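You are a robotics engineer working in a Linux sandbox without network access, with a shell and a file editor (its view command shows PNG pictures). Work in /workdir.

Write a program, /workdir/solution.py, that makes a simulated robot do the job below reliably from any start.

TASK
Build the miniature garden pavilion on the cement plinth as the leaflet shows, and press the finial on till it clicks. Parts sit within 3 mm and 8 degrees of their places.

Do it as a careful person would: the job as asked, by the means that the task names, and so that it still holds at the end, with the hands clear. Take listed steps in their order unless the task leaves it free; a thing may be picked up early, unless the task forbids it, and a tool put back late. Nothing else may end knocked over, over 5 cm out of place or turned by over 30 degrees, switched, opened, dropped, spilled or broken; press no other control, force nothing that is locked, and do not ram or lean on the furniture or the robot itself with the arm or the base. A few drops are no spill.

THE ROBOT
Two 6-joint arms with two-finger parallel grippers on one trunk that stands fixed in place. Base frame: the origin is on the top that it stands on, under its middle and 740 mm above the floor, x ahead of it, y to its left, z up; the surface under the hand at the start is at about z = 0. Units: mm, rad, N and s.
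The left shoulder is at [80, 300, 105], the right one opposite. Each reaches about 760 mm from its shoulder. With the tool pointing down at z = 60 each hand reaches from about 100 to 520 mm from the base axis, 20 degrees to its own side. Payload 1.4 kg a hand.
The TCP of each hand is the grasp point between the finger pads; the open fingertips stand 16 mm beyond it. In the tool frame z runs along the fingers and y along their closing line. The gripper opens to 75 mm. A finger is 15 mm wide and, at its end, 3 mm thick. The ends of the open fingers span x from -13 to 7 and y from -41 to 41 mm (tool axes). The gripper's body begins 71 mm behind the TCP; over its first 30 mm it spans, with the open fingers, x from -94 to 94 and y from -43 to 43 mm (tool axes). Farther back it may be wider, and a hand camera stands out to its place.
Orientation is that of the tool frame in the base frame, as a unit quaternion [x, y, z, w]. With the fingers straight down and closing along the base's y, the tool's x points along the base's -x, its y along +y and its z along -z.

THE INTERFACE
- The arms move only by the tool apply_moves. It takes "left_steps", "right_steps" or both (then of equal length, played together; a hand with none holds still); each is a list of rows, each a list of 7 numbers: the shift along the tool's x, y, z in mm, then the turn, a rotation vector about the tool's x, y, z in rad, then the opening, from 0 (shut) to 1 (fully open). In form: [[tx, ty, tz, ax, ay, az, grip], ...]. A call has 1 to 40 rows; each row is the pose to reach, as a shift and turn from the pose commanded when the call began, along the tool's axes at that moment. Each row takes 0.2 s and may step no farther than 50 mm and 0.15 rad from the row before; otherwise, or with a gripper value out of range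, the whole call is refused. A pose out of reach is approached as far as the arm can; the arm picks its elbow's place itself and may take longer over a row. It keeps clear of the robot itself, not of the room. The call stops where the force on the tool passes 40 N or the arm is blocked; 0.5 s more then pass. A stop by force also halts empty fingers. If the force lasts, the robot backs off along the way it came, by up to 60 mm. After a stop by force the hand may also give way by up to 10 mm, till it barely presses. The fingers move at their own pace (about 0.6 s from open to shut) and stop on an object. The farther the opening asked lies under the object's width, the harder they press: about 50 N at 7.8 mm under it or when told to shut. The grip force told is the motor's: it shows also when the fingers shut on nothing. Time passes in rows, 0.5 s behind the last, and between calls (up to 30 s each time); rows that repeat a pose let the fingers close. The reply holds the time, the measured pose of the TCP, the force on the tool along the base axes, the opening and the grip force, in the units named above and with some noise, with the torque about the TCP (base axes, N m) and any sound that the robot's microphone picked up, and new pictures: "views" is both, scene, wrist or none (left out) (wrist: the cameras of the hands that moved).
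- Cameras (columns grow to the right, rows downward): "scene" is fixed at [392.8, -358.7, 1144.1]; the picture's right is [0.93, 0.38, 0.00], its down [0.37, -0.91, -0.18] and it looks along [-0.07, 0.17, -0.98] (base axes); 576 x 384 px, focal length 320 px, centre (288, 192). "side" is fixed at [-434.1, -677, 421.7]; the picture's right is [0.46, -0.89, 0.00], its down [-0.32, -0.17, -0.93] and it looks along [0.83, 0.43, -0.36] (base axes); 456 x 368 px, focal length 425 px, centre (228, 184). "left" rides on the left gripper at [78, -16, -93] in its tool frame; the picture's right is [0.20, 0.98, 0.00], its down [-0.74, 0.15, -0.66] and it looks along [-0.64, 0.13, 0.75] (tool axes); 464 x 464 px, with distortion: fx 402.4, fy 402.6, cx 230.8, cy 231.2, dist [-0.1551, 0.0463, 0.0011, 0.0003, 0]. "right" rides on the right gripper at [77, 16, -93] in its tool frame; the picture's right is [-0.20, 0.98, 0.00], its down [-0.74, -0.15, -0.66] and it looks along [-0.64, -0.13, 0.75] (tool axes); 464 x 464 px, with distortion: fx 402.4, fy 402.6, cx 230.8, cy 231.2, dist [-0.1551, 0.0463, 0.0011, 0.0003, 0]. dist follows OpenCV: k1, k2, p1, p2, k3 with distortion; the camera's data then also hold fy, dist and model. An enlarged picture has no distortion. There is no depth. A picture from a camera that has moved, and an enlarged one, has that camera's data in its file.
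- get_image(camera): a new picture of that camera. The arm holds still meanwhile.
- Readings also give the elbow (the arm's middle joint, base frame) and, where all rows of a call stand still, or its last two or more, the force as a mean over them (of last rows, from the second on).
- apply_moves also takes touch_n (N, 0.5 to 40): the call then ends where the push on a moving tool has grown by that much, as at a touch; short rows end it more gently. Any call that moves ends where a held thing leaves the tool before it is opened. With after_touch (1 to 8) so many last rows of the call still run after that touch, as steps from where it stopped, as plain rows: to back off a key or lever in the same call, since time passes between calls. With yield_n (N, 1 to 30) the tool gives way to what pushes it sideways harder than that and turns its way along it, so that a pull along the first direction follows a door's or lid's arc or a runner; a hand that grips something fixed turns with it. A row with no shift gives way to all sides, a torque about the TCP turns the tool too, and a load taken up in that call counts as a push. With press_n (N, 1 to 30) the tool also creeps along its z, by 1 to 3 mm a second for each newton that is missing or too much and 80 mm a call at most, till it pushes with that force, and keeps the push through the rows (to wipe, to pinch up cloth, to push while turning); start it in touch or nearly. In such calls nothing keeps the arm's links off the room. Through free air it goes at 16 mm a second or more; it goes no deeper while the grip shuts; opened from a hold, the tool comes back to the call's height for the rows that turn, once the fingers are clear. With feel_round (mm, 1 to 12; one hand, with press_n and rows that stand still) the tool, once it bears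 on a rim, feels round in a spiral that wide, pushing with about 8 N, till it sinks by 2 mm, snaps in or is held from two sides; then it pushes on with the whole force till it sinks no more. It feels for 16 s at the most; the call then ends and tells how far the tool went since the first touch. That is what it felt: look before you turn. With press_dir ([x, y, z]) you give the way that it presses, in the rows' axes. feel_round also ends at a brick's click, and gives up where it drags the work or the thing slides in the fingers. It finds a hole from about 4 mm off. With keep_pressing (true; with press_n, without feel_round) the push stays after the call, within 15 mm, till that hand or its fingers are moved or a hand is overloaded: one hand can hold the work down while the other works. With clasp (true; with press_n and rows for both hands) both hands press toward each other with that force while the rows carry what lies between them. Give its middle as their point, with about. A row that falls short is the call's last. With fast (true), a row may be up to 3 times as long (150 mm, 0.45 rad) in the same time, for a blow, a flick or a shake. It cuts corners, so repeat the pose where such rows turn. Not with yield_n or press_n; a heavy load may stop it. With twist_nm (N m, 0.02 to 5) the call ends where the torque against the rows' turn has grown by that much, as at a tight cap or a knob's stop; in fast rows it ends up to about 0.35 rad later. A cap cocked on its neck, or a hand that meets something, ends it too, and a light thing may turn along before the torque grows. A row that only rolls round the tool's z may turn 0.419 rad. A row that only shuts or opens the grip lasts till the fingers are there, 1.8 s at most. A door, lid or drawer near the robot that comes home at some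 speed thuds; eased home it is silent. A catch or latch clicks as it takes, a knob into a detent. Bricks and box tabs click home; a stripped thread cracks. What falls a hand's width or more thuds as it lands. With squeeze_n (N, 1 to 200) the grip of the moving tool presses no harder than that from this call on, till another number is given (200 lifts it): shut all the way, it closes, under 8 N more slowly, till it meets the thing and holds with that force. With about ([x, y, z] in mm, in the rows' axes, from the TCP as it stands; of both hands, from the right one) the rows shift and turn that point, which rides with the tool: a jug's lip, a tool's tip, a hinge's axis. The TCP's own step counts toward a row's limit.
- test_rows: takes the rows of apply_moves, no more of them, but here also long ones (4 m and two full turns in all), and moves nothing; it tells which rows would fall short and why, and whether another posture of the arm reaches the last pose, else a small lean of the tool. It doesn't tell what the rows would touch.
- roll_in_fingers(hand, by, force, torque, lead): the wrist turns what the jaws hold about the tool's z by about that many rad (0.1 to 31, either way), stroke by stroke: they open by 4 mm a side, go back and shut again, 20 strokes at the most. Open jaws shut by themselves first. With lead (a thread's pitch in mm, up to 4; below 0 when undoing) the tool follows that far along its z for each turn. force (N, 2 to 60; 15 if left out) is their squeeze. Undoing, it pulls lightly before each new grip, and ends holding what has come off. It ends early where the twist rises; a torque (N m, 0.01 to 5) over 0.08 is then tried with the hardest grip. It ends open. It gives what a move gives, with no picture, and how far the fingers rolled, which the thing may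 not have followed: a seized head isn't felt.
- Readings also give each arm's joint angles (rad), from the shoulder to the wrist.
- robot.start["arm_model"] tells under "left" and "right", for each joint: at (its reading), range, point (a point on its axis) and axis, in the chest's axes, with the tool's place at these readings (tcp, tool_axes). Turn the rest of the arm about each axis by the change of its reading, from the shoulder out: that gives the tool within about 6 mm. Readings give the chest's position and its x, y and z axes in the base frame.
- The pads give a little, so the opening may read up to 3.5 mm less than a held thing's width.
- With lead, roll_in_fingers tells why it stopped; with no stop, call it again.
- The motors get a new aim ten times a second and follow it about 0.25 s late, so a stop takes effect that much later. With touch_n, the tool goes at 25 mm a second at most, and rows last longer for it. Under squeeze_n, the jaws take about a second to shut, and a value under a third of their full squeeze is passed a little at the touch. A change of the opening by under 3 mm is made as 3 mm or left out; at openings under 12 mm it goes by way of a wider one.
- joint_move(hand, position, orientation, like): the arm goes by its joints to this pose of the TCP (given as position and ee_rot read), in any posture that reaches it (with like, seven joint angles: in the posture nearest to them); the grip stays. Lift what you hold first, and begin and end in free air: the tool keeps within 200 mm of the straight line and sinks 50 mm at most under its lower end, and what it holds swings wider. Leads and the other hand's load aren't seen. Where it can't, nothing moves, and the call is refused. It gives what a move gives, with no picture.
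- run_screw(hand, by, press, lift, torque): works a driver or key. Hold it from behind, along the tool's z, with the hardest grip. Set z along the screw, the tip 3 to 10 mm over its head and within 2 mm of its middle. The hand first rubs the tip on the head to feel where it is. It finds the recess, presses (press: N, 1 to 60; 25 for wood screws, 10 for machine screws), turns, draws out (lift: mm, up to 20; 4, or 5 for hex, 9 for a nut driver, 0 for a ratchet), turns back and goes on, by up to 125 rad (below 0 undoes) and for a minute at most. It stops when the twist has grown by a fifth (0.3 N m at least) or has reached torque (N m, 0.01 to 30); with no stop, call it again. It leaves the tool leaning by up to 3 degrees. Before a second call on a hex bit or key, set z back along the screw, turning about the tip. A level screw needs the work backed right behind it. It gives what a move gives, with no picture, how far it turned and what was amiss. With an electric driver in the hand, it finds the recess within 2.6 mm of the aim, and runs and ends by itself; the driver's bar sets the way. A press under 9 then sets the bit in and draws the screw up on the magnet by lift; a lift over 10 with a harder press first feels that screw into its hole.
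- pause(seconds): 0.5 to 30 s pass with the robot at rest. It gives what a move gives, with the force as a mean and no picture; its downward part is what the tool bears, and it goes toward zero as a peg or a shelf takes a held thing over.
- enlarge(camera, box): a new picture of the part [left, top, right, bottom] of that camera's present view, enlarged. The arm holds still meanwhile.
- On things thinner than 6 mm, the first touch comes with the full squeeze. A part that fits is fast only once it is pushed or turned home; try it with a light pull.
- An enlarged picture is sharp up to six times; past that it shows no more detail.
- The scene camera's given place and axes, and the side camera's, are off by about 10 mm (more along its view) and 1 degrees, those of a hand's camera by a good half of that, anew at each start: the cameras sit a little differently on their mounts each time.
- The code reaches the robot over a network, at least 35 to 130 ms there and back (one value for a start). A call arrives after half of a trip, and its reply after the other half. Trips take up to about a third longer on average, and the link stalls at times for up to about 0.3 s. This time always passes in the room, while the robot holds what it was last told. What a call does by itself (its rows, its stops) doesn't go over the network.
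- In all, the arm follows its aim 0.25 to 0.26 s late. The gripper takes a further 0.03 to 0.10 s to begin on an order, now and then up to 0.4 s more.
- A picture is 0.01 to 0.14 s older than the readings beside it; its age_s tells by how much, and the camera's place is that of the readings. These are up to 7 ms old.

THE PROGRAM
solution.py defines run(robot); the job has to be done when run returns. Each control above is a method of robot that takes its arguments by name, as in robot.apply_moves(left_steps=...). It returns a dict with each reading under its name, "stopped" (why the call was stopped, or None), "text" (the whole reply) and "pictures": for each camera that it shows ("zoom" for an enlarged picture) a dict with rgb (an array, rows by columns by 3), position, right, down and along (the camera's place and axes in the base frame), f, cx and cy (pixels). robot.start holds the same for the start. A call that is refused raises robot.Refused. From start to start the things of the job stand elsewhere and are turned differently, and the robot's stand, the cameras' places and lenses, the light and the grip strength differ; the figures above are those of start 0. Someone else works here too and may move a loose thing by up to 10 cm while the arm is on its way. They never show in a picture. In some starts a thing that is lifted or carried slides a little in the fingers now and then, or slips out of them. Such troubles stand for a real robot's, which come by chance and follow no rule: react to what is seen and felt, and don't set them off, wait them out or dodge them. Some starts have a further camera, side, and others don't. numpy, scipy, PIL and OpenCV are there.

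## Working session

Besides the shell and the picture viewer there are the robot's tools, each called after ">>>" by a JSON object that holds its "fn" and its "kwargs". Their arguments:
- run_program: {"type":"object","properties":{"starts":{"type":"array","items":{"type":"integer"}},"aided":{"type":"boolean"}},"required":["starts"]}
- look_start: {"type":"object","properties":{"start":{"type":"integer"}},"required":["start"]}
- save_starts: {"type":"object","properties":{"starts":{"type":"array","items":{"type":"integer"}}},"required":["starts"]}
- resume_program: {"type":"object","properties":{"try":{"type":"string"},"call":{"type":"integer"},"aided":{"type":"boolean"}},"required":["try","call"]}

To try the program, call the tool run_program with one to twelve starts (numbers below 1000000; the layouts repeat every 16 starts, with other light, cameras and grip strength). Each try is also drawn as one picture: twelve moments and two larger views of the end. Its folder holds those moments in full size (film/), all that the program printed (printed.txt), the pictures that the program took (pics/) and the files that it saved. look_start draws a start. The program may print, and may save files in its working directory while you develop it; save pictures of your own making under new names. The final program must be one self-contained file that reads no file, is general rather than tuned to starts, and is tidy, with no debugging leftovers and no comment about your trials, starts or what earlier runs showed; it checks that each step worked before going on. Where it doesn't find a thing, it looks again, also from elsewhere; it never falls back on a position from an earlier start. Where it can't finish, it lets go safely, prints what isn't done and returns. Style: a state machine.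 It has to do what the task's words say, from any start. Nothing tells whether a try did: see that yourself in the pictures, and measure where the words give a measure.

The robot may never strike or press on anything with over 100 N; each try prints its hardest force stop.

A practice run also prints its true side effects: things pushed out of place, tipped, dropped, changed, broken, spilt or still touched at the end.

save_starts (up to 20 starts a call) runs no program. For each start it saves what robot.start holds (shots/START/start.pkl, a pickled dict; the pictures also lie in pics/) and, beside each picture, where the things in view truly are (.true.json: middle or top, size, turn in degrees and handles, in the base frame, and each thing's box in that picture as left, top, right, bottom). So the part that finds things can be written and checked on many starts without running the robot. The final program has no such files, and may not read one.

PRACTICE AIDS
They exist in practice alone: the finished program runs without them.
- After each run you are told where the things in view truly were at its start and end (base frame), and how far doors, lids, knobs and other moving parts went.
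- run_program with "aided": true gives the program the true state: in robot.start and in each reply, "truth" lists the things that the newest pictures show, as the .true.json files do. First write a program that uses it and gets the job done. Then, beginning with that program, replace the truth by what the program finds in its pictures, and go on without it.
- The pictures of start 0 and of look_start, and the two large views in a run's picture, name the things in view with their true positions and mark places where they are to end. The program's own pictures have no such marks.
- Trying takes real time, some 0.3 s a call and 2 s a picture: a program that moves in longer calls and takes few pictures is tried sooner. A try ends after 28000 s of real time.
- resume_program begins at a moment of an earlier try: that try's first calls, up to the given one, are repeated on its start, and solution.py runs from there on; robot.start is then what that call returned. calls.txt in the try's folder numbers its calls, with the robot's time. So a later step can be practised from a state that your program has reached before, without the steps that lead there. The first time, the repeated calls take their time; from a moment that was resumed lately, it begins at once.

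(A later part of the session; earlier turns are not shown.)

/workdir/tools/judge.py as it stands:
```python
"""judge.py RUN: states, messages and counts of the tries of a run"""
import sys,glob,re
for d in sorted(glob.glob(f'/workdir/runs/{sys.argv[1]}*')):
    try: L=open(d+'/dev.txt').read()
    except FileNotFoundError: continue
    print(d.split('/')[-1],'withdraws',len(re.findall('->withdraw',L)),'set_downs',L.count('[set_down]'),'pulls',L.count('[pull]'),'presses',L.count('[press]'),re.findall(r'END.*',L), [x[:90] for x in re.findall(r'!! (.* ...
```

>>> {"fn": "run_program", "kwargs": {"starts": [142,143,144,146,148,149,154,157]}}

```text
start 142: the program ran to its end; ended at 1531 s after 1373 calls; force stops 0; side effects: none; picture: runs/050_start142/film.png
truly, at the start (base frame, mm): cement plinth middle [469.0, -163.0, 15.0], turned 6.0 degrees; step block middle [303.0, -31.0, 10.0], turned -43.0 degrees; miniature table middle [312.0, -281.0, 19.0], turned 58.0 degrees; drum stool middle [230.0, -381.0, 13.0], turned 0.0 degrees; drum stool middle [347.0, -437.0, 13.0], turned 9.0 degrees; grooved post middle [141.0, 237.0, 56.0], turned -83.0 degrees; grooved post middle [149.0, 178.0, 56.0], turned -83.0 degrees; grooved post middle [156.0, 118.0, 56.0], turned -83.0 degrees; grooved post middle [163.0, 59.0, 56.0], turned -83.0 degrees; low railing middle [195.0, 209.0, 22.0], turned -83.0 degrees; low railing middle [209.0, 99.0, 22.0], turned -83.0 degrees; lattice screen middle [244.0, 159.0, 41.0], turned -83.0 degrees; beam frame middle [414.0, 139.0, 6.0], turned 70.0 degrees; large roof middle [562.0, -413.0, 32.0], turned -51.0 degrees; small roof middle [252.0, -134.0, 25.0], turned 5.0 degrees; leaflet middle [625.0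, 294.0, 133.0], turned -93.0 degrees
truly, at the end (base frame, mm): cement plinth middle [479.0, -161.0, 15.0], turned -11.0 degrees; step block middle [466.0, -231.0, 17.0], turned -11.0 degrees; miniature table middle [483.0, -142.0, 37.0], turned 55.0 degrees; drum stool middle [451.0, -155.0, 31.0], turned -98.0 degrees; drum stool middle [508.0, -165.0, 31.0], turned -5.0 degrees; grooved post middle [443.0, -87.0, 68.0], turned 169.0 degrees; grooved post middle [522.0, -205.0, 68.0], turned 169.0 degrees; grooved post middle [541.0, -107.0, 68.0], turned 169.0 degrees; low railing middle [531.0, -155.0, 46.0], turned -101.0 degrees; beam frame middle [483.0, -146.0, 116.0], turned 79.0 degrees; large roof middle [483.0, -146.0, 146.0], turned -11.0 degrees; small roof middle [484.0, -146.0, 196.0], turned -11.0 degrees; finial middle [484.0, -146.0, 225.0], turned -164.0 degrees
The step block is in its place.
The drum stool is in its place.
The drum stool is in its place.
The miniature table is in its place.
The grooved post is in its place.
The grooved post is in its place.
The grooved post is in its place.
pick: the right arm was stopped: row 24 (row 24: the arm would meet the other arm; short by 18.0 mm and 0.07 rad)
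The grooved post is in its place.
The lattice screen is in its place.
The low railing is in its place.
The low railing is in its place.
The beam frame is in its place.
The large roof is in its place.
The small roof is in its place.
The finial is in its place.
The pavilion is built, and the finial has clicked on.

start 143: the program ran to its end; ended at 1292 s after 880 calls; force stops 0; side effects: none; picture: runs/050_start143/film.png
truly, at the start (base frame, mm): cement plinth middle [340.0, -181.0, 15.0], turned -97.0 degrees; step block middle [308.0, -413.0, 10.0], turned 32.0 degrees; miniature table middle [507.0, -465.0, 19.0], turned 61.0 degrees; drum stool middle [247.0, -453.0, 13.0], turned 87.0 degrees; drum stool middle [99.0, -469.0, 13.0], turned -64.0 degrees; grooved post middle [239.0, 172.0, 56.0], turned -113.0 degrees; grooved post middle [216.0, 117.0, 56.0], turned -113.0 degrees; grooved post middle [192.0, 61.0, 56.0], turned -113.0 degrees; grooved post middle [169.0, 6.0, 56.0], turned -113.0 degrees; low railing middle [271.0, 120.0, 22.0], turned -113.0 degrees; low railing middle [229.0, 19.0, 22.0], turned -113.0 degrees; lattice screen middle [289.0, 53.0, 41.0], turned -113.0 degrees; beam frame middle [450.0, 23.0, 6.0], turned -92.0 degrees; large roof middle [574.0, -314.0, 32.0], turned 137.0 degrees; small roof middle [380.0, -619.0, 25.0], turned 17.0 degrees; finial middle [305.0, -325.0, 7.0], turned -12.0 degrees
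truly, at the end (base frame, mm): cement plinth middle [340.0, -181.0, 15.0], turned -97.0 degrees; step block middle [268.0, -172.0, 17.0], turned -97.0 degrees; miniature table middle [358.0, -184.0, 37.0], turned 16.0 degrees; drum stool middle [344.0, -153.0, 31.0], turned 134.0 degrees; drum stool middle [338.0, -209.0, 31.0], turned -69.0 degrees; grooved post middle [299.0, -226.0, 68.0], turned 173.0 degrees; grooved post middle [399.0, -238.0, 68.0], turned 173.0 degrees; grooved post middle [311.0, -127.0, 68.0], turned 173.0 degrees; grooved post middle [411.0, -139.0, 68.0], turned 173.0 degrees; low railing middle [349.0, -232.0, 46.0], turned 173.0 degrees; low railing middle [361.0, -133.0, 46.0], turned 173.0 degrees; lattice screen middle [404.0, -188.0, 65.0], turned -97.0 degrees; large roof middle [356.0, -182.0, 146.0], turned 173.0 degrees; small roof middle [356.0, -182.0, 196.0], turned 83.0 degrees; finial middle [356.0, -182.0, 225.0], turned -164.0 degrees
The step block is in its place.
The drum stool is in its place.
The drum stool is in its place.
The miniature table is in its place.
The grooved post is in its place.
The grooved post is in its place.
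The grooved post is in its place.
The grooved post is in its place.
The lattice screen is in its place.
The low railing is in its place.
The low railing is in its place.
The beam frame is in its place.
The large roof is in its place.
The small roof is in its place.
The finial is in its place.
The pavilion is built, and the finial has clicked on.

start 144: the program ran to its end; ended at 1768 s after 1110 calls; force stops 0; side effects: none; picture: runs/050_start144/film.png
truly, at the start (base frame, mm): cement plinth middle [510.0, -194.0, 15.0], turned -82.0 degrees; step block middle [376.0, -632.0, 10.0], turned 25.0 degrees; miniature table middle [354.0, -449.0, 19.0], turned 28.0 degrees; drum stool middle [397.0, -544.0, 13.0], turned -108.0 degrees; drum stool middle [521.0, -589.0, 13.0], turned 21.0 degrees; grooved post middle [255.0, 179.0, 56.0], turned -117.0 degrees; grooved post middle [227.0, 126.0, 56.0], turned -117.0 degrees; grooved post middle [200.0, 73.0, 56.0], turned -117.0 degrees; grooved post middle [172.0, 19.0, 56.0], turned -117.0 degrees; low railing middle [283.0, 125.0, 22.0], turned -117.0 degrees; low railing middle [232.0, 27.0, 22.0], turned -117.0 degrees; lattice screen middle [295.0, 57.0, 41.0], turned -117.0 degrees; beam frame middle [262.0, -192.0, 6.0], turned 44.0 degrees; large roof middle [589.0, -449.0, 32.0], turned -143.0 degrees; small roof middle [125.0, -453.0, 25.0], turned 103.0 degrees; finial middle [319.0, -377.0, 7.0], turned -143.0 degrees
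truly, at the end (base frame, mm): cement plinth middle [494.0, -161.0, 15.0], turned -102.0 degrees; step block middle [423.0, -147.0, 17.0], turned -102.0 degrees; miniature table middle [513.0, -165.0, 37.0], turned 36.0 degrees; drum stool middle [501.0, -132.0, 31.0], turned -112.0 degrees; drum stool middle [489.0, -190.0, 31.0], turned 65.0 degrees; grooved post middle [470.0, -104.0, 68.0], turned 168.0 degrees; grooved post middle [547.0, -223.0, 68.0], turned 168.0 degrees; grooved post middle [568.0, -125.0, 68.0], turned 168.0 degrees; grooved post middle [449.0, -202.0, 68.0], turned 78.0 degrees; low railing middle [499.0, -212.0, 46.0], turned 168.0 degrees; low railing middle [519.0, -114.0, 46.0], turned 168.0 degrees; lattice screen middle [557.0, -173.0, 65.0], turned -102.0 degrees; beam frame middle [509.0, -163.0, 116.0], turned -12.0 degrees; large roof middle [509.0, -163.0, 146.0], turned -101.0 degrees; small roof middle [510.0, -162.0, 196.0], turned -101.0 degrees; finial middle [510.0, -162.0, 225.0], turned -162.0 degrees
The step block is in its place.
The drum stool is in its place.
The miniature table is in its place.
The drum stool is in its place.
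The grooved post is in its place.
grasp: the right arm was stopped: stopped in row 9 (right hand): the held thing left the tool; the commanded pose is now the measured one
The grooved post is in its place.
The grooved post is in its place.
The grooved post is in its place.
withdraw: the lattice screen does not go into its place
The lattice screen is in its place.
The low railing is in its place.
The low railing is in its place.
The beam frame is in its place.
The large roof is in its place.
The small roof is in its place.
The finial is in its place.
The pavilion is built, and the finial has clicked on.

start 146: the program ran to its end; ended at 1355 s after 899 calls; force stops 0; side effects: none; picture: runs/050_start146/film.png
truly, at the start (base frame, mm): cement plinth middle [370.0, -185.0, 15.0], turned -95.0 degrees; step block middle [106.0, -116.0, 10.0], turned -173.0 degrees; miniature table middle [214.0, -366.0, 19.0], turned -117.0 degrees; drum stool middle [218.0, -241.0, 13.0], turned 117.0 degrees; drum stool middle [476.0, -627.0, 13.0], turned -148.0 degrees; grooved post middle [259.0, 132.0, 56.0], turned -92.0 degrees; grooved post middle [257.0, 72.0, 56.0], turned -92.0 degrees; grooved post middle [256.0, 12.0, 56.0], turned -92.0 degrees; grooved post middle [254.0, -48.0, 56.0], turned -92.0 degrees; low railing middle [308.0, 96.0, 22.0], turned -92.0 degrees; low railing middle [305.0, -14.0, 22.0], turned -92.0 degrees; lattice screen middle [348.0, 40.0, 41.0], turned -92.0 degrees; beam frame middle [456.0, 96.0, 6.0], turned 168.0 degrees; large roof middle [592.0, -422.0, 32.0], turned 15.0 degrees; small roof middle [321.0, -388.0, 25.0], turned -162.0 degrees; finial middle [90.0, -554.0, 7.0], turned 118.0 degrees
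truly, at the end (base frame, mm): cement plinth middle [370.0, -185.0, 15.0], turned -95.0 degrees; step block middle [298.0, -179.0, 17.0], turned -95.0 degrees; miniature table middle [389.0, -186.0, 37.0], turned 112.0 degrees; drum stool middle [373.0, -156.0, 31.0], turned 116.0 degrees; drum stool middle [368.0, -213.0, 31.0], turned -173.0 degrees; grooved post middle [331.0, -231.0, 68.0], turned 175.0 degrees; grooved post middle [339.0, -132.0, 68.0], turned 175.0 degrees; grooved post middle [430.0, -240.0, 68.0], turned 174.0 degrees; grooved post middle [439.0, -141.0, 68.0], turned 175.0 degrees; low railing middle [380.0, -235.0, 46.0], turned 175.0 degrees; low railing middle [389.0, -136.0, 46.0], turned 175.0 degrees; lattice screen middle [434.0, -190.0, 65.0], turned -95.0 degrees; beam frame middle [385.0, -185.0, 116.0], turned 175.0 degrees; large roof middle [386.0, -186.0, 146.0], turned -5.0 degrees; small roof middle [386.0, -185.0, 196.0], turned 175.0 degrees; finial middle [386.0, -185.0, 225.0], turned 150.0 degrees
The step block is in its place.
The drum stool is in its place.
The drum stool is in its place.
grasp: the right arm was stopped: stopped in row 11 (right hand): the held thing left the tool; the commanded pose is now the measured one
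The miniature table is in its place.
The grooved post is in its place.
The grooved post is in its place.
The grooved post is in its place.
The grooved post is in its place.
The lattice screen is in its place.
The low railing is in its place.
The low railing is in its place.
The beam frame is in its place.
The large roof is in its place.
The small roof is in its place.
The finial is in its place.
The pavilion is built, and the finial has clicked on.

start 148: the program ran to its end; ended at 1440 s after 1116 calls; force stops 0; side effects: none; picture: runs/050_start148/film.png
truly, at the start (base frame, mm): cement plinth middle [283.0, -140.0, 15.0], turned -10.0 degrees; step block middle [170.0, -439.0, 10.0], turned 67.0 degrees; miniature table middle [490.0, -135.0, 19.0], turned -117.0 degrees; drum stool middle [548.0, -135.0, 13.0], turned 106.0 degrees; drum stool middle [588.0, -224.0, 13.0], turned 119.0 degrees; grooved post middle [178.0, 231.0, 56.0], turned -98.0 degrees; grooved post middle [169.0, 171.0, 56.0], turned -98.0 degrees; grooved post middle [161.0, 112.0, 56.0], turned -98.0 degrees; grooved post middle [152.0, 52.0, 56.0], turned -98.0 degrees; low railing middle [222.0, 189.0, 22.0], turned -98.0 degrees; low railing middle [207.0, 80.0, 22.0], turned -98.0 degrees; lattice screen middle [256.0, 128.0, 41.0], turned -98.0 degrees; beam frame middle [394.0, 159.0, 6.0], turned 81.0 degrees; large roof middle [325.0, -363.0, 32.0], turned -105.0 degrees; small roof middle [407.0, -534.0, 25.0], turned -158.0 degrees; finial middle [416.0, -206.0, 7.0], turned -64.0 degrees
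truly, at the end (base frame, mm): cement plinth middle [283.0, -140.0, 15.0], turned -10.0 degrees; step block middle [271.0, -211.0, 17.0], turned -10.0 degrees; miniature table middle [286.0, -122.0, 37.0], turned 30.0 degrees; drum stool middle [311.0, -144.0, 31.0], turned 122.0 degrees; drum stool middle [254.0, -135.0, 31.0], turned 150.0 degrees; grooved post middle [244.0, -68.0, 68.0], turned 170.0 degrees; grooved post middle [227.0, -167.0, 68.0], turned -100.0 degrees; grooved post middle [343.0, -84.0, 68.0], turned -100.0 degrees; low railing middle [236.0, -117.0, 46.0], turned -100.0 degrees; low railing middle [334.0, -134.0, 46.0], turned -100.0 degrees; lattice screen middle [293.0, -76.0, 65.0], turned 170.0 degrees; beam frame middle [286.0, -126.0, 116.0], turned -10.0 degrees; large roof middle [286.0, -125.0, 146.0], turned -10.0 degrees; small roof middle [286.0, -126.0, 196.0], turned -100.0 degrees; finial middle [398.0, -168.0, 7.0], turned 64.0 degrees
The step block is in its place.
The drum stool is in its place.
The drum stool is in its place.
The miniature table is in its place.
The grooved post is in its place.
The grooved post is in its place.
The grooved post is in its place.
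The grooved post is in its place.
The lattice screen is in its place.
The low railing is in its place.
The low railing is in its place.
The beam frame is in its place.
The large roof is in its place.
The small roof is in its place.
bring: the right arm was stopped: stopped in row 7 (right hand): the held thing left the tool; the commanded pose is now the measured one
choose: neither hand can bring the finial to its place
choose: neither hand can bring the finial to its place
choose: neither hand can bring the finial to its place
choose: neither hand can bring the finial to its place
choose: neither hand can bring the finial to its place
choose: neither hand can bring the finial to its place
choose: neither hand can bring the finial to its place
choose: neither hand can bring the finial to its place
choose: neither hand can bring the finial to its place
Not put in place: finial

start 149: the program ran to its end; ended at 1280 s after 1078 calls; force stops 0; side effects: none; picture: runs/050_start149/film.png
truly, at the start (base frame, mm): cement plinth middle [216.0, -103.0, 15.0], turned 172.0 degrees; step block middle [195.0, -351.0, 10.0], turned 146.0 degrees; miniature table middle [260.0, -264.0, 19.0], turned -37.0 degrees; drum stool middle [551.0, -329.0, 13.0], turned -70.0 degrees; drum stool middle [438.0, -425.0, 13.0], turned -128.0 degrees; grooved post middle [154.0, 224.0, 56.0], turned -64.0 degrees; grooved post middle [180.0, 170.0, 56.0], turned -64.0 degrees; grooved post middle [206.0, 116.0, 56.0], turned -64.0 degrees; grooved post middle [232.0, 62.0, 56.0], turned -64.0 degrees; low railing middle [214.0, 214.0, 22.0], turned -64.0 degrees; low railing middle [262.0, 115.0, 22.0], turned -64.0 degrees; lattice screen middle [276.0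, 183.0, 41.0], turned -64.0 degrees; beam frame middle [435.0, 146.0, 6.0], turned -112.0 degrees; large roof middle [439.0, -175.0, 32.0], turned -69.0 degrees; small roof middle [269.0, -477.0, 25.0], turned -56.0 degrees; finial middle [302.0, -353.0, 7.0], turned 49.0 degrees
truly, at the end (base frame, mm): cement plinth middle [216.0, -103.0, 15.0], turned 172.0 degrees; step block middle [226.0, -32.0, 17.0], turned 172.0 degrees; miniature table middle [213.0, -122.0, 37.0], turned 7.0 degrees; drum stool middle [186.0, -100.0, 31.0], turned 50.0 degrees; drum stool middle [244.0, -108.0, 31.0], turned -39.0 degrees; grooved post middle [271.0, -76.0, 68.0], turned -98.0 degrees; grooved post middle [172.0, -62.0, 68.0], turned -98.0 degrees; grooved post middle [256.0, -175.0, 68.0], turned 172.0 degrees; grooved post middle [158.0, -161.0, 68.0], turned -98.0 degrees; low railing middle [165.0, -111.0, 46.0], turned -98.0 degrees; low railing middle [263.0, -125.0, 46.0], turned -98.0 degrees; lattice screen middle [207.0, -167.0, 65.0], turned 172.0 degrees; beam frame middle [215.0, -118.0, 116.0], turned 172.0 degrees; large roof middle [215.0, -118.0, 146.0], turned -8.0 degrees; small roof middle [216.0, -118.0, 196.0], turned -8.0 degrees; finial middle [216.0, -118.0, 225.0], turned -125.0 degrees
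The step block is in its place.
The drum stool is in its place.
The drum stool is in its place.
The miniature table is in its place.
The grooved post is in its place.
The grooved post is in its place.
The grooved post is in its place.
The grooved post is in its place.
The lattice screen is in its place.
The low railing is in its place.
The low railing is in its place.
The beam frame is in its place.
The large roof is in its place.
The small roof is in its place.
The finial is in its place.
The pavilion is built, and the finial has clicked on.

start 154: the program ran to its end; ended at 1584 s after 1349 calls; force stops 0; side effects: none; picture: runs/050_start154/film.png
truly, at the start (base frame, mm): cement plinth middle [495.0, 204.0, 15.0], turned 179.0 degrees; step block middle [286.0, 204.0, 10.0], turned -126.0 degrees; miniature table middle [368.0, 269.0, 19.0], turned 80.0 degrees; drum stool middle [210.0, 125.0, 13.0], turned -75.0 degrees; drum stool middle [198.0, -138.0, 13.0], turned -96.0 degrees; grooved post middle [165.0, 543.0, 56.0], turned -97.0 degrees; grooved post middle [158.0, 483.0, 56.0], turned -97.0 degrees; grooved post middle [151.0, 424.0, 56.0], turned -97.0 degrees; grooved post middle [144.0, 364.0, 56.0], turned -97.0 degrees; low railing middle [211.0, 502.0, 22.0], turned -97.0 degrees; low railing middle [198.0, 393.0, 22.0], turned -97.0 degrees; lattice screen middle [246.0, 443.0, 41.0], turned -97.0 degrees; beam frame middle [369.0, 429.0, 6.0], turned -17.0 degrees; large roof middle [466.0, -31.0, 32.0], turned 32.0 degrees; small roof middle [122.0, 142.0, 25.0], turned -148.0 degrees; finial middle [310.0, 75.0, 7.0], turned -40.0 degrees
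truly, at the end (base frame, mm): cement plinth middle [455.0, 203.0, 15.0], turned -172.0 degrees; step block middle [446.0, 274.0, 17.0], turned -172.0 degrees; miniature table middle [458.0, 184.0, 37.0], turned 80.0 degrees; drum stool middle [427.0, 198.0, 31.0], turned -9.0 degrees; drum stool middle [484.0, 205.0, 31.0], turned -22.0 degrees; grooved post middle [513.0, 145.0, 68.0], turned -172.0 degrees; grooved post middle [500.0, 244.0, 68.0], turned -172.0 degrees; grooved post middle [414.0, 131.0, 68.0], turned -172.0 degrees; grooved post middle [401.0, 230.0, 68.0], turned 8.0 degrees; low railing middle [408.0, 180.0, 46.0], turned 98.0 degrees; low railing middle [506.0, 194.0, 46.0], turned 98.0 degrees; lattice screen middle [464.0, 138.0, 65.0], turned -172.0 degrees; beam frame middle [457.0, 187.0, 116.0], turned 8.0 degrees; large roof middle [458.0, 187.0, 146.0], turned 98.0 degrees; small roof middle [459.0, 187.0, 196.0], turned -172.0 degrees; finial middle [459.0, 187.0, 225.0], turned 152.0 degrees
bring: the left arm was stopped: stopped in row 7 (left hand): the held thing left the tool; the commanded pose is now the measured one
The step block is in its place.
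The drum stool is in its place.
The drum stool is in its place.
The miniature table is in its place.
The grooved post is in its place.
The grooved post is in its place.
The grooved post is in its place.
The grooved post is in its place.
The lattice screen is in its place.
The low railing is in its place.
The low railing is in its place.
The beam frame is in its place.
bring: the left arm was stopped: stopped in row 4 (left hand): the held thing left the tool; the commanded pose is now the measured one
The large roof is in its place.
The small roof is in its place.
The finial is in its place.
The pavilion is built, and the finial has clicked on.

start 157: the program ran to its end; ended at 1352 s after 1093 calls; force stops 0; side effects: none; picture: runs/050_start157/film.png
truly, at the start (base frame, mm): cement plinth middle [353.0, -99.0, 15.0], turned -101.0 degrees; step block middle [202.0, -372.0, 10.0], turned 133.0 degrees; miniature table middle [200.0, -219.0, 19.0], turned 52.0 degrees; drum stool middle [537.0, -457.0, 13.0], turned -172.0 degrees; drum stool middle [188.0, -454.0, 13.0], turned -177.0 degrees; grooved post middle [174.0, 230.0, 56.0], turned -76.0 degrees; grooved post middle [188.0, 171.0, 56.0], turned -76.0 degrees; grooved post middle [202.0, 113.0, 56.0], turned -76.0 degrees; grooved post middle [216.0, 55.0, 56.0], turned -76.0 degrees; low railing middle [231.0, 207.0, 22.0], turned -76.0 degrees; low railing middle [257.0, 101.0, 22.0], turned -76.0 degrees; lattice screen middle [284.0, 164.0, 41.0], turned -76.0 degrees; beam frame middle [443.0, 134.0, 6.0], turned -59.0 degrees; large roof middle [414.0, -315.0, 32.0], turned -88.0 degrees; small roof middle [295.0, -464.0, 25.0], turned -80.0 degrees; finial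 middle [541.0, -253.0, 7.0], turned -136.0 degrees
truly, at the end (base frame, mm): cement plinth middle [353.0, -99.0, 15.0], turned -101.0 degrees; step block middle [282.0, -85.0, 17.0], turned -101.0 degrees; miniature table middle [371.0, -103.0, 37.0], turned 95.0 degrees; drum stool middle [360.0, -70.0, 31.0], turned -123.0 degrees; drum stool middle [348.0, -128.0, 31.0], turned -44.0 degrees; grooved post middle [310.0, -141.0, 68.0], turned 169.0 degrees; grooved post middle [408.0, -160.0, 68.0], turned 169.0 degrees; low railing middle [358.0, -150.0, 46.0], turned 169.0 degrees; low railing middle [377.0, -52.0, 46.0], turned 169.0 degrees; lattice screen middle [417.0, -111.0, 65.0], turned -101.0 degrees; beam frame middle [369.0, -101.0, 116.0], turned -101.0 degrees; large roof middle [369.0, -101.0, 146.0], turned -101.0 degrees; small roof middle [370.0, -101.0, 196.0], turned -11.0 degrees; finial middle [370.0, -101.0, 225.0], turned 158.0 degrees
The step block is in its place.
The drum stool is in its place.
The drum stool is in its place.
The miniature table is in its place.
The grooved post is in its place.
The grooved post is in its place.
The grooved post is in its place.
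The grooved post is in its place.
The lattice screen is in its place.
The low railing is in its place.
The low railing is in its place.
The beam frame is in its place.
The large roof is in its place.
The small roof is in its place.
The finial is in its place.
The pavilion is built, and the finial has clicked on.
```

```bash
cd /workdir; ls runs | tail -20; python3 tools/judge.py 050; tail -60 runs/050_start148/dev.txt; ls runs/050_start148 | head -100
```

```text
047_start138
047_start139
047_start140
048_start128
048_start129
048_start131
048_start132
048_start134
048_start135
048_start139
048_start141
049_start132
050_start142
050_start143
050_start144
050_start146
050_start148
050_start149
050_start154
050_start157
050_start142 withdraws 3 set_downs 0 pulls 2 presses 1 ['END 1373 calls 1 tries rss 455'] ["apply_moves None {'right hand out of reach, approached as far as the arm can': 'row 24 (ro"]
050_start143 withdraws 0 set_downs 1 pulls 0 presses 1 ['END 880 calls 1 tries rss 441'] []
050_start144 withdraws 5 set_downs 1 pulls 4 presses 1 ['END 1110 calls 1 tries rss 451'] ['apply_moves stopped in row 9 (right hand): the held thing left the tool; the commanded pos']
050_start146 withdraws 1 set_downs 1 pulls 0 presses 1 ['END 899 calls 1 tries rss 448'] ['apply_moves stopped in row 11 (right hand): the held thing left the tool; the commanded po']
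050_start148 withdraws 1 set_downs 0 pulls 0 presses 0 ['END 1116 calls 21 tries rss 437'] ['apply_moves stopped in row 7 (right hand): the held thing left the tool; the commanded pos']
050_start149 withdraws 0 set_downs 0 pulls 0 presses 2 ['END 1078 calls 1 tries rss 447'] ['apply_moves None {\'right hand out of reach, approached as far as the arm can\': "row 3 (row']
050_start154 withdraws 1 set_downs 0 pulls 2 presses 1 ['END 1349 calls 1 tries rss 448'] ['apply_moves stopped in row 7 (left hand): the held thing left the tool; the commanded pose', 'apply_moves stopped in row 4 (left hand): the held thing left the tool; the commanded pose']
050_start157 withdraws 2 set_downs 0 pulls 0 presses 1 ['END 1093 calls 1 tries rss 445'] []
 933 [survey] t=1268 call=1002 rss 437
 941     v374 leaflet m0.85 n254 s6 (-0.3 -1.9 1.0 0.1 0.2 0.3)
 941     v374 plinth m0.89 n338 s1 (0.1 0.2 0.0 -0.0 0.0 -0.0)
 942     v374 parts holder m0.96 n233 s0 (-0.1 0.0 -0.1 -0.0 -0.0 -0.0)
 942 [choose] t=1291 call=1016 rss 437
 943 >> choose: neither hand can bring the finial to its place
 943 [recover] t=1291 call=1016 rss 437
 943 [survey] t=1291 call=1016 rss 437
 953     v376 leaflet m0.84 n254 s5 (-0.5 -1.4 0.9 0.1 0.2 0.3)
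 953     v376 plinth m0.89 n338 s1 (0.1 0.1 0.0 -0.0 0.0 0.0)
 953     v376 parts holder m0.96 n233 s0 (-0.0 0.0 -0.1 -0.0 -0.0 -0.0)
 953 [choose] t=1310 call=1030 rss 437
 954 >> choose: neither hand can bring the finial to its place
 954 [recover] t=1310 call=1030 rss 437
 954 [survey] t=1310 call=1030 rss 437
 964     v378 leaflet m0.84 n254 s5 (-0.5 -1.1 0.9 0.1 0.2 0.2)
 964     v378 plinth m0.89 n339 s0 (0.0 0.1 0.0 -0.0 -0.0 0.0)
 964     v378 parts holder m0.96 n233 s0 (-0.0 0.0 -0.0 -0.0 -0.0 -0.0)
 964 [choose] t=1329 call=1044 rss 437
 965 >> choose: neither hand can bring the finial to its place
 965 [recover] t=1329 call=1044 rss 437
 965 [survey] t=1329 call=1044 rss 437
 975     v380 leaflet m0.84 n254 s5 (-0.5 -0.8 0.9 0.1 0.2 0.2)
 975     v380 plinth m0.89 n339 s0 (0.0 0.1 0.0 -0.0 -0.0 0.0)
 976     v380 parts holder m0.96 n233 s0 (-0.0 0.0 -0.0 -0.0 -0.0 -0.0)
 976 [choose] t=1349 call=1058 rss 437
 976 >> choose: neither hand can bring the finial to its place
 976 [recover] t=1349 call=1058 rss 437
 976 [survey] t=1349 call=1058 rss 437
 986     v382 leaflet m0.84 n254 s5 (-0.6 -0.7 0.8 0.1 0.2 0.2)
 986     v382 plinth m0.89 n339 s0 (0.0 0.1 0.0 -0.0 -0.0 -0.0)
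 986     v382 parts holder m0.96 n233 s0 (-0.0 0.0 -0.0 -0.0 -0.0 -0.0)
 986 [choose] t=1369 call=1072 rss 437
 987 >> choose: neither hand can bring the finial to its place
 987 [recover] t=1369 call=1072 rss 437
 987 [survey] t=1369 call=1072 rss 437
 997     v384 leaflet m0.83 n254 s5 (-0.6 -0.5 0.8 0.1 0.2 0.2)
 997     v384 plinth m0.89 n339 s0 (0.0 0.0 0.0 -0.0 -0.0 0.0)
 998     v384 parts holder m0.96 n233 s0 (-0.0 0.0 -0.0 -0.0 -0.0 0.0)
 998 [choose] t=1388 call=1086 rss 437
 999 >> choose: neither hand can bring the finial to its place
 999 [recover] t=1388 call=1086 rss 437
 999 [survey] t=1388 call=1086 rss 437
1009     v386 leaflet m0.84 n254 s5 (-0.6 -0.3 0.8 0.1 0.2 0.2)
1009     v386 plinth m0.89 n339 s0 (0.0 0.0 0.0 -0.0 -0.0 0.0)
1009     v386 parts holder m0.96 n233 s0 (-0.0 0.0 -0.0 -0.0 -0.0 -0.0)
1009 [choose] t=1409 call=1100 rss 437
1010 >> choose: neither hand can bring the finial to its place
1010 [recover] t=1409 call=1100 rss 437
1010 [survey] t=1409 call=1100 rss 437
1019     v388 leaflet m0.82 n254 s5 (-0.6 -0.3 0.8 0.1 0.2 0.2)
1019     v388 plinth m0.89 n339 s0 (0.0 0.0 0.0 -0.0 -0.0 0.0)
1019     v388 parts holder m0.96 n233 s0 (-0.0 0.0 -0.0 -0.0 -0.0 -0.0)
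1019 [choose] t=1428 call=1114 rss 437
1020 >> choose: neither hand can bring the finial to its place
1020 [recover] t=1428 call=1114 rss 437
1020 [put_away] t=1428 call=1114 rss 437
1023 [report] t=1440 call=1116 rss 437
1023 >> Not put in place: finial
1023 END 1116 calls 21 tries rss 437
calls.txt
ck0000_fold_arms.pkl
ck0005_survey.pkl
ck0061_choose.pkl
ck0063_calibrate.pkl
ck0080_choose.pkl
ck0080_pick.pkl
ck0093_bring.pkl
ck0115_check.pkl
ck0117_choose.pkl
ck0117_pick.pkl
ck0135_bring.pkl
ck0158_check.pkl
ck0160_choose.pkl
ck0160_pick.pkl
ck0174_bring.pkl
ck0217_check.pkl
ck0219_choose.pkl
ck0219_pick.pkl
ck0235_bring.pkl
ck0261_check.pkl
ck0263_choose.pkl
ck0263_judge_plinth.pkl
ck0312_pick.pkl
ck0328_bring.pkl
ck0355_check.pkl
ck0357_choose.pkl
ck0411_pick.pkl
ck0423_bring.pkl
ck0450_check.pkl
ck0452_choose.pkl
ck0506_calibrate.pkl
ck0524_choose.pkl
ck0574_pick.pkl
ck0587_bring.pkl
ck0615_check.pkl
ck0617_choose.pkl
ck0646_pick.pkl
ck0664_bring.pkl
ck0685_check.pkl
ck0687_choose.pkl
ck0687_pick.pkl
ck0705_bring.pkl
ck0737_check.pkl
ck0739_choose.pkl
ck0739_pick.pkl
ck0757_bring.pkl
ck0792_check.pkl
ck0794_choose.pkl
ck0794_pick.pkl
ck0808_bring.pkl
ck0829_check.pkl
ck0830_choose.pkl
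ck0830_pick.pkl
ck0841_bring.pkl
ck0863_check.pkl
ck0864_choose.pkl
ck0864_pick.pkl
ck0880_bring.pkl
ck0910_check.pkl
ck0912_choose.pkl
ck0912_pick.pkl
ck0926_bring.pkl
ck0952_check.pkl
ck0954_choose.pkl
ck0954_pick.pkl
ck0972_bring.pkl
ck0973_recover.pkl
ck0976_trace.pkl
ck0985_survey.pkl
ck1002_choose.pkl
ck1002_recover.pkl
ck1002_survey.pkl
ck1016_choose.pkl
ck1016_recover.pkl
ck1016_survey.pkl
ck1030_choose.pkl
ck1030_recover.pkl
ck1030_survey.pkl
ck1044_choose.pkl
ck1044_recover.pkl
ck1044_survey.pkl
ck1058_choose.pkl
ck1058_recover.pkl
ck1058_survey.pkl
ck1072_choose.pkl
ck1072_recover.pkl
ck1072_survey.pkl
ck1086_choose.pkl
ck1086_recover.pkl
ck1086_survey.pkl
ck1100_choose.pkl
ck1100_recover.pkl
ck1100_survey.pkl
ck1114_choose.pkl
ck1114_put_away.pkl
ck1114_recover.pkl
ck1116_report.pkl
dev.txt
film
```

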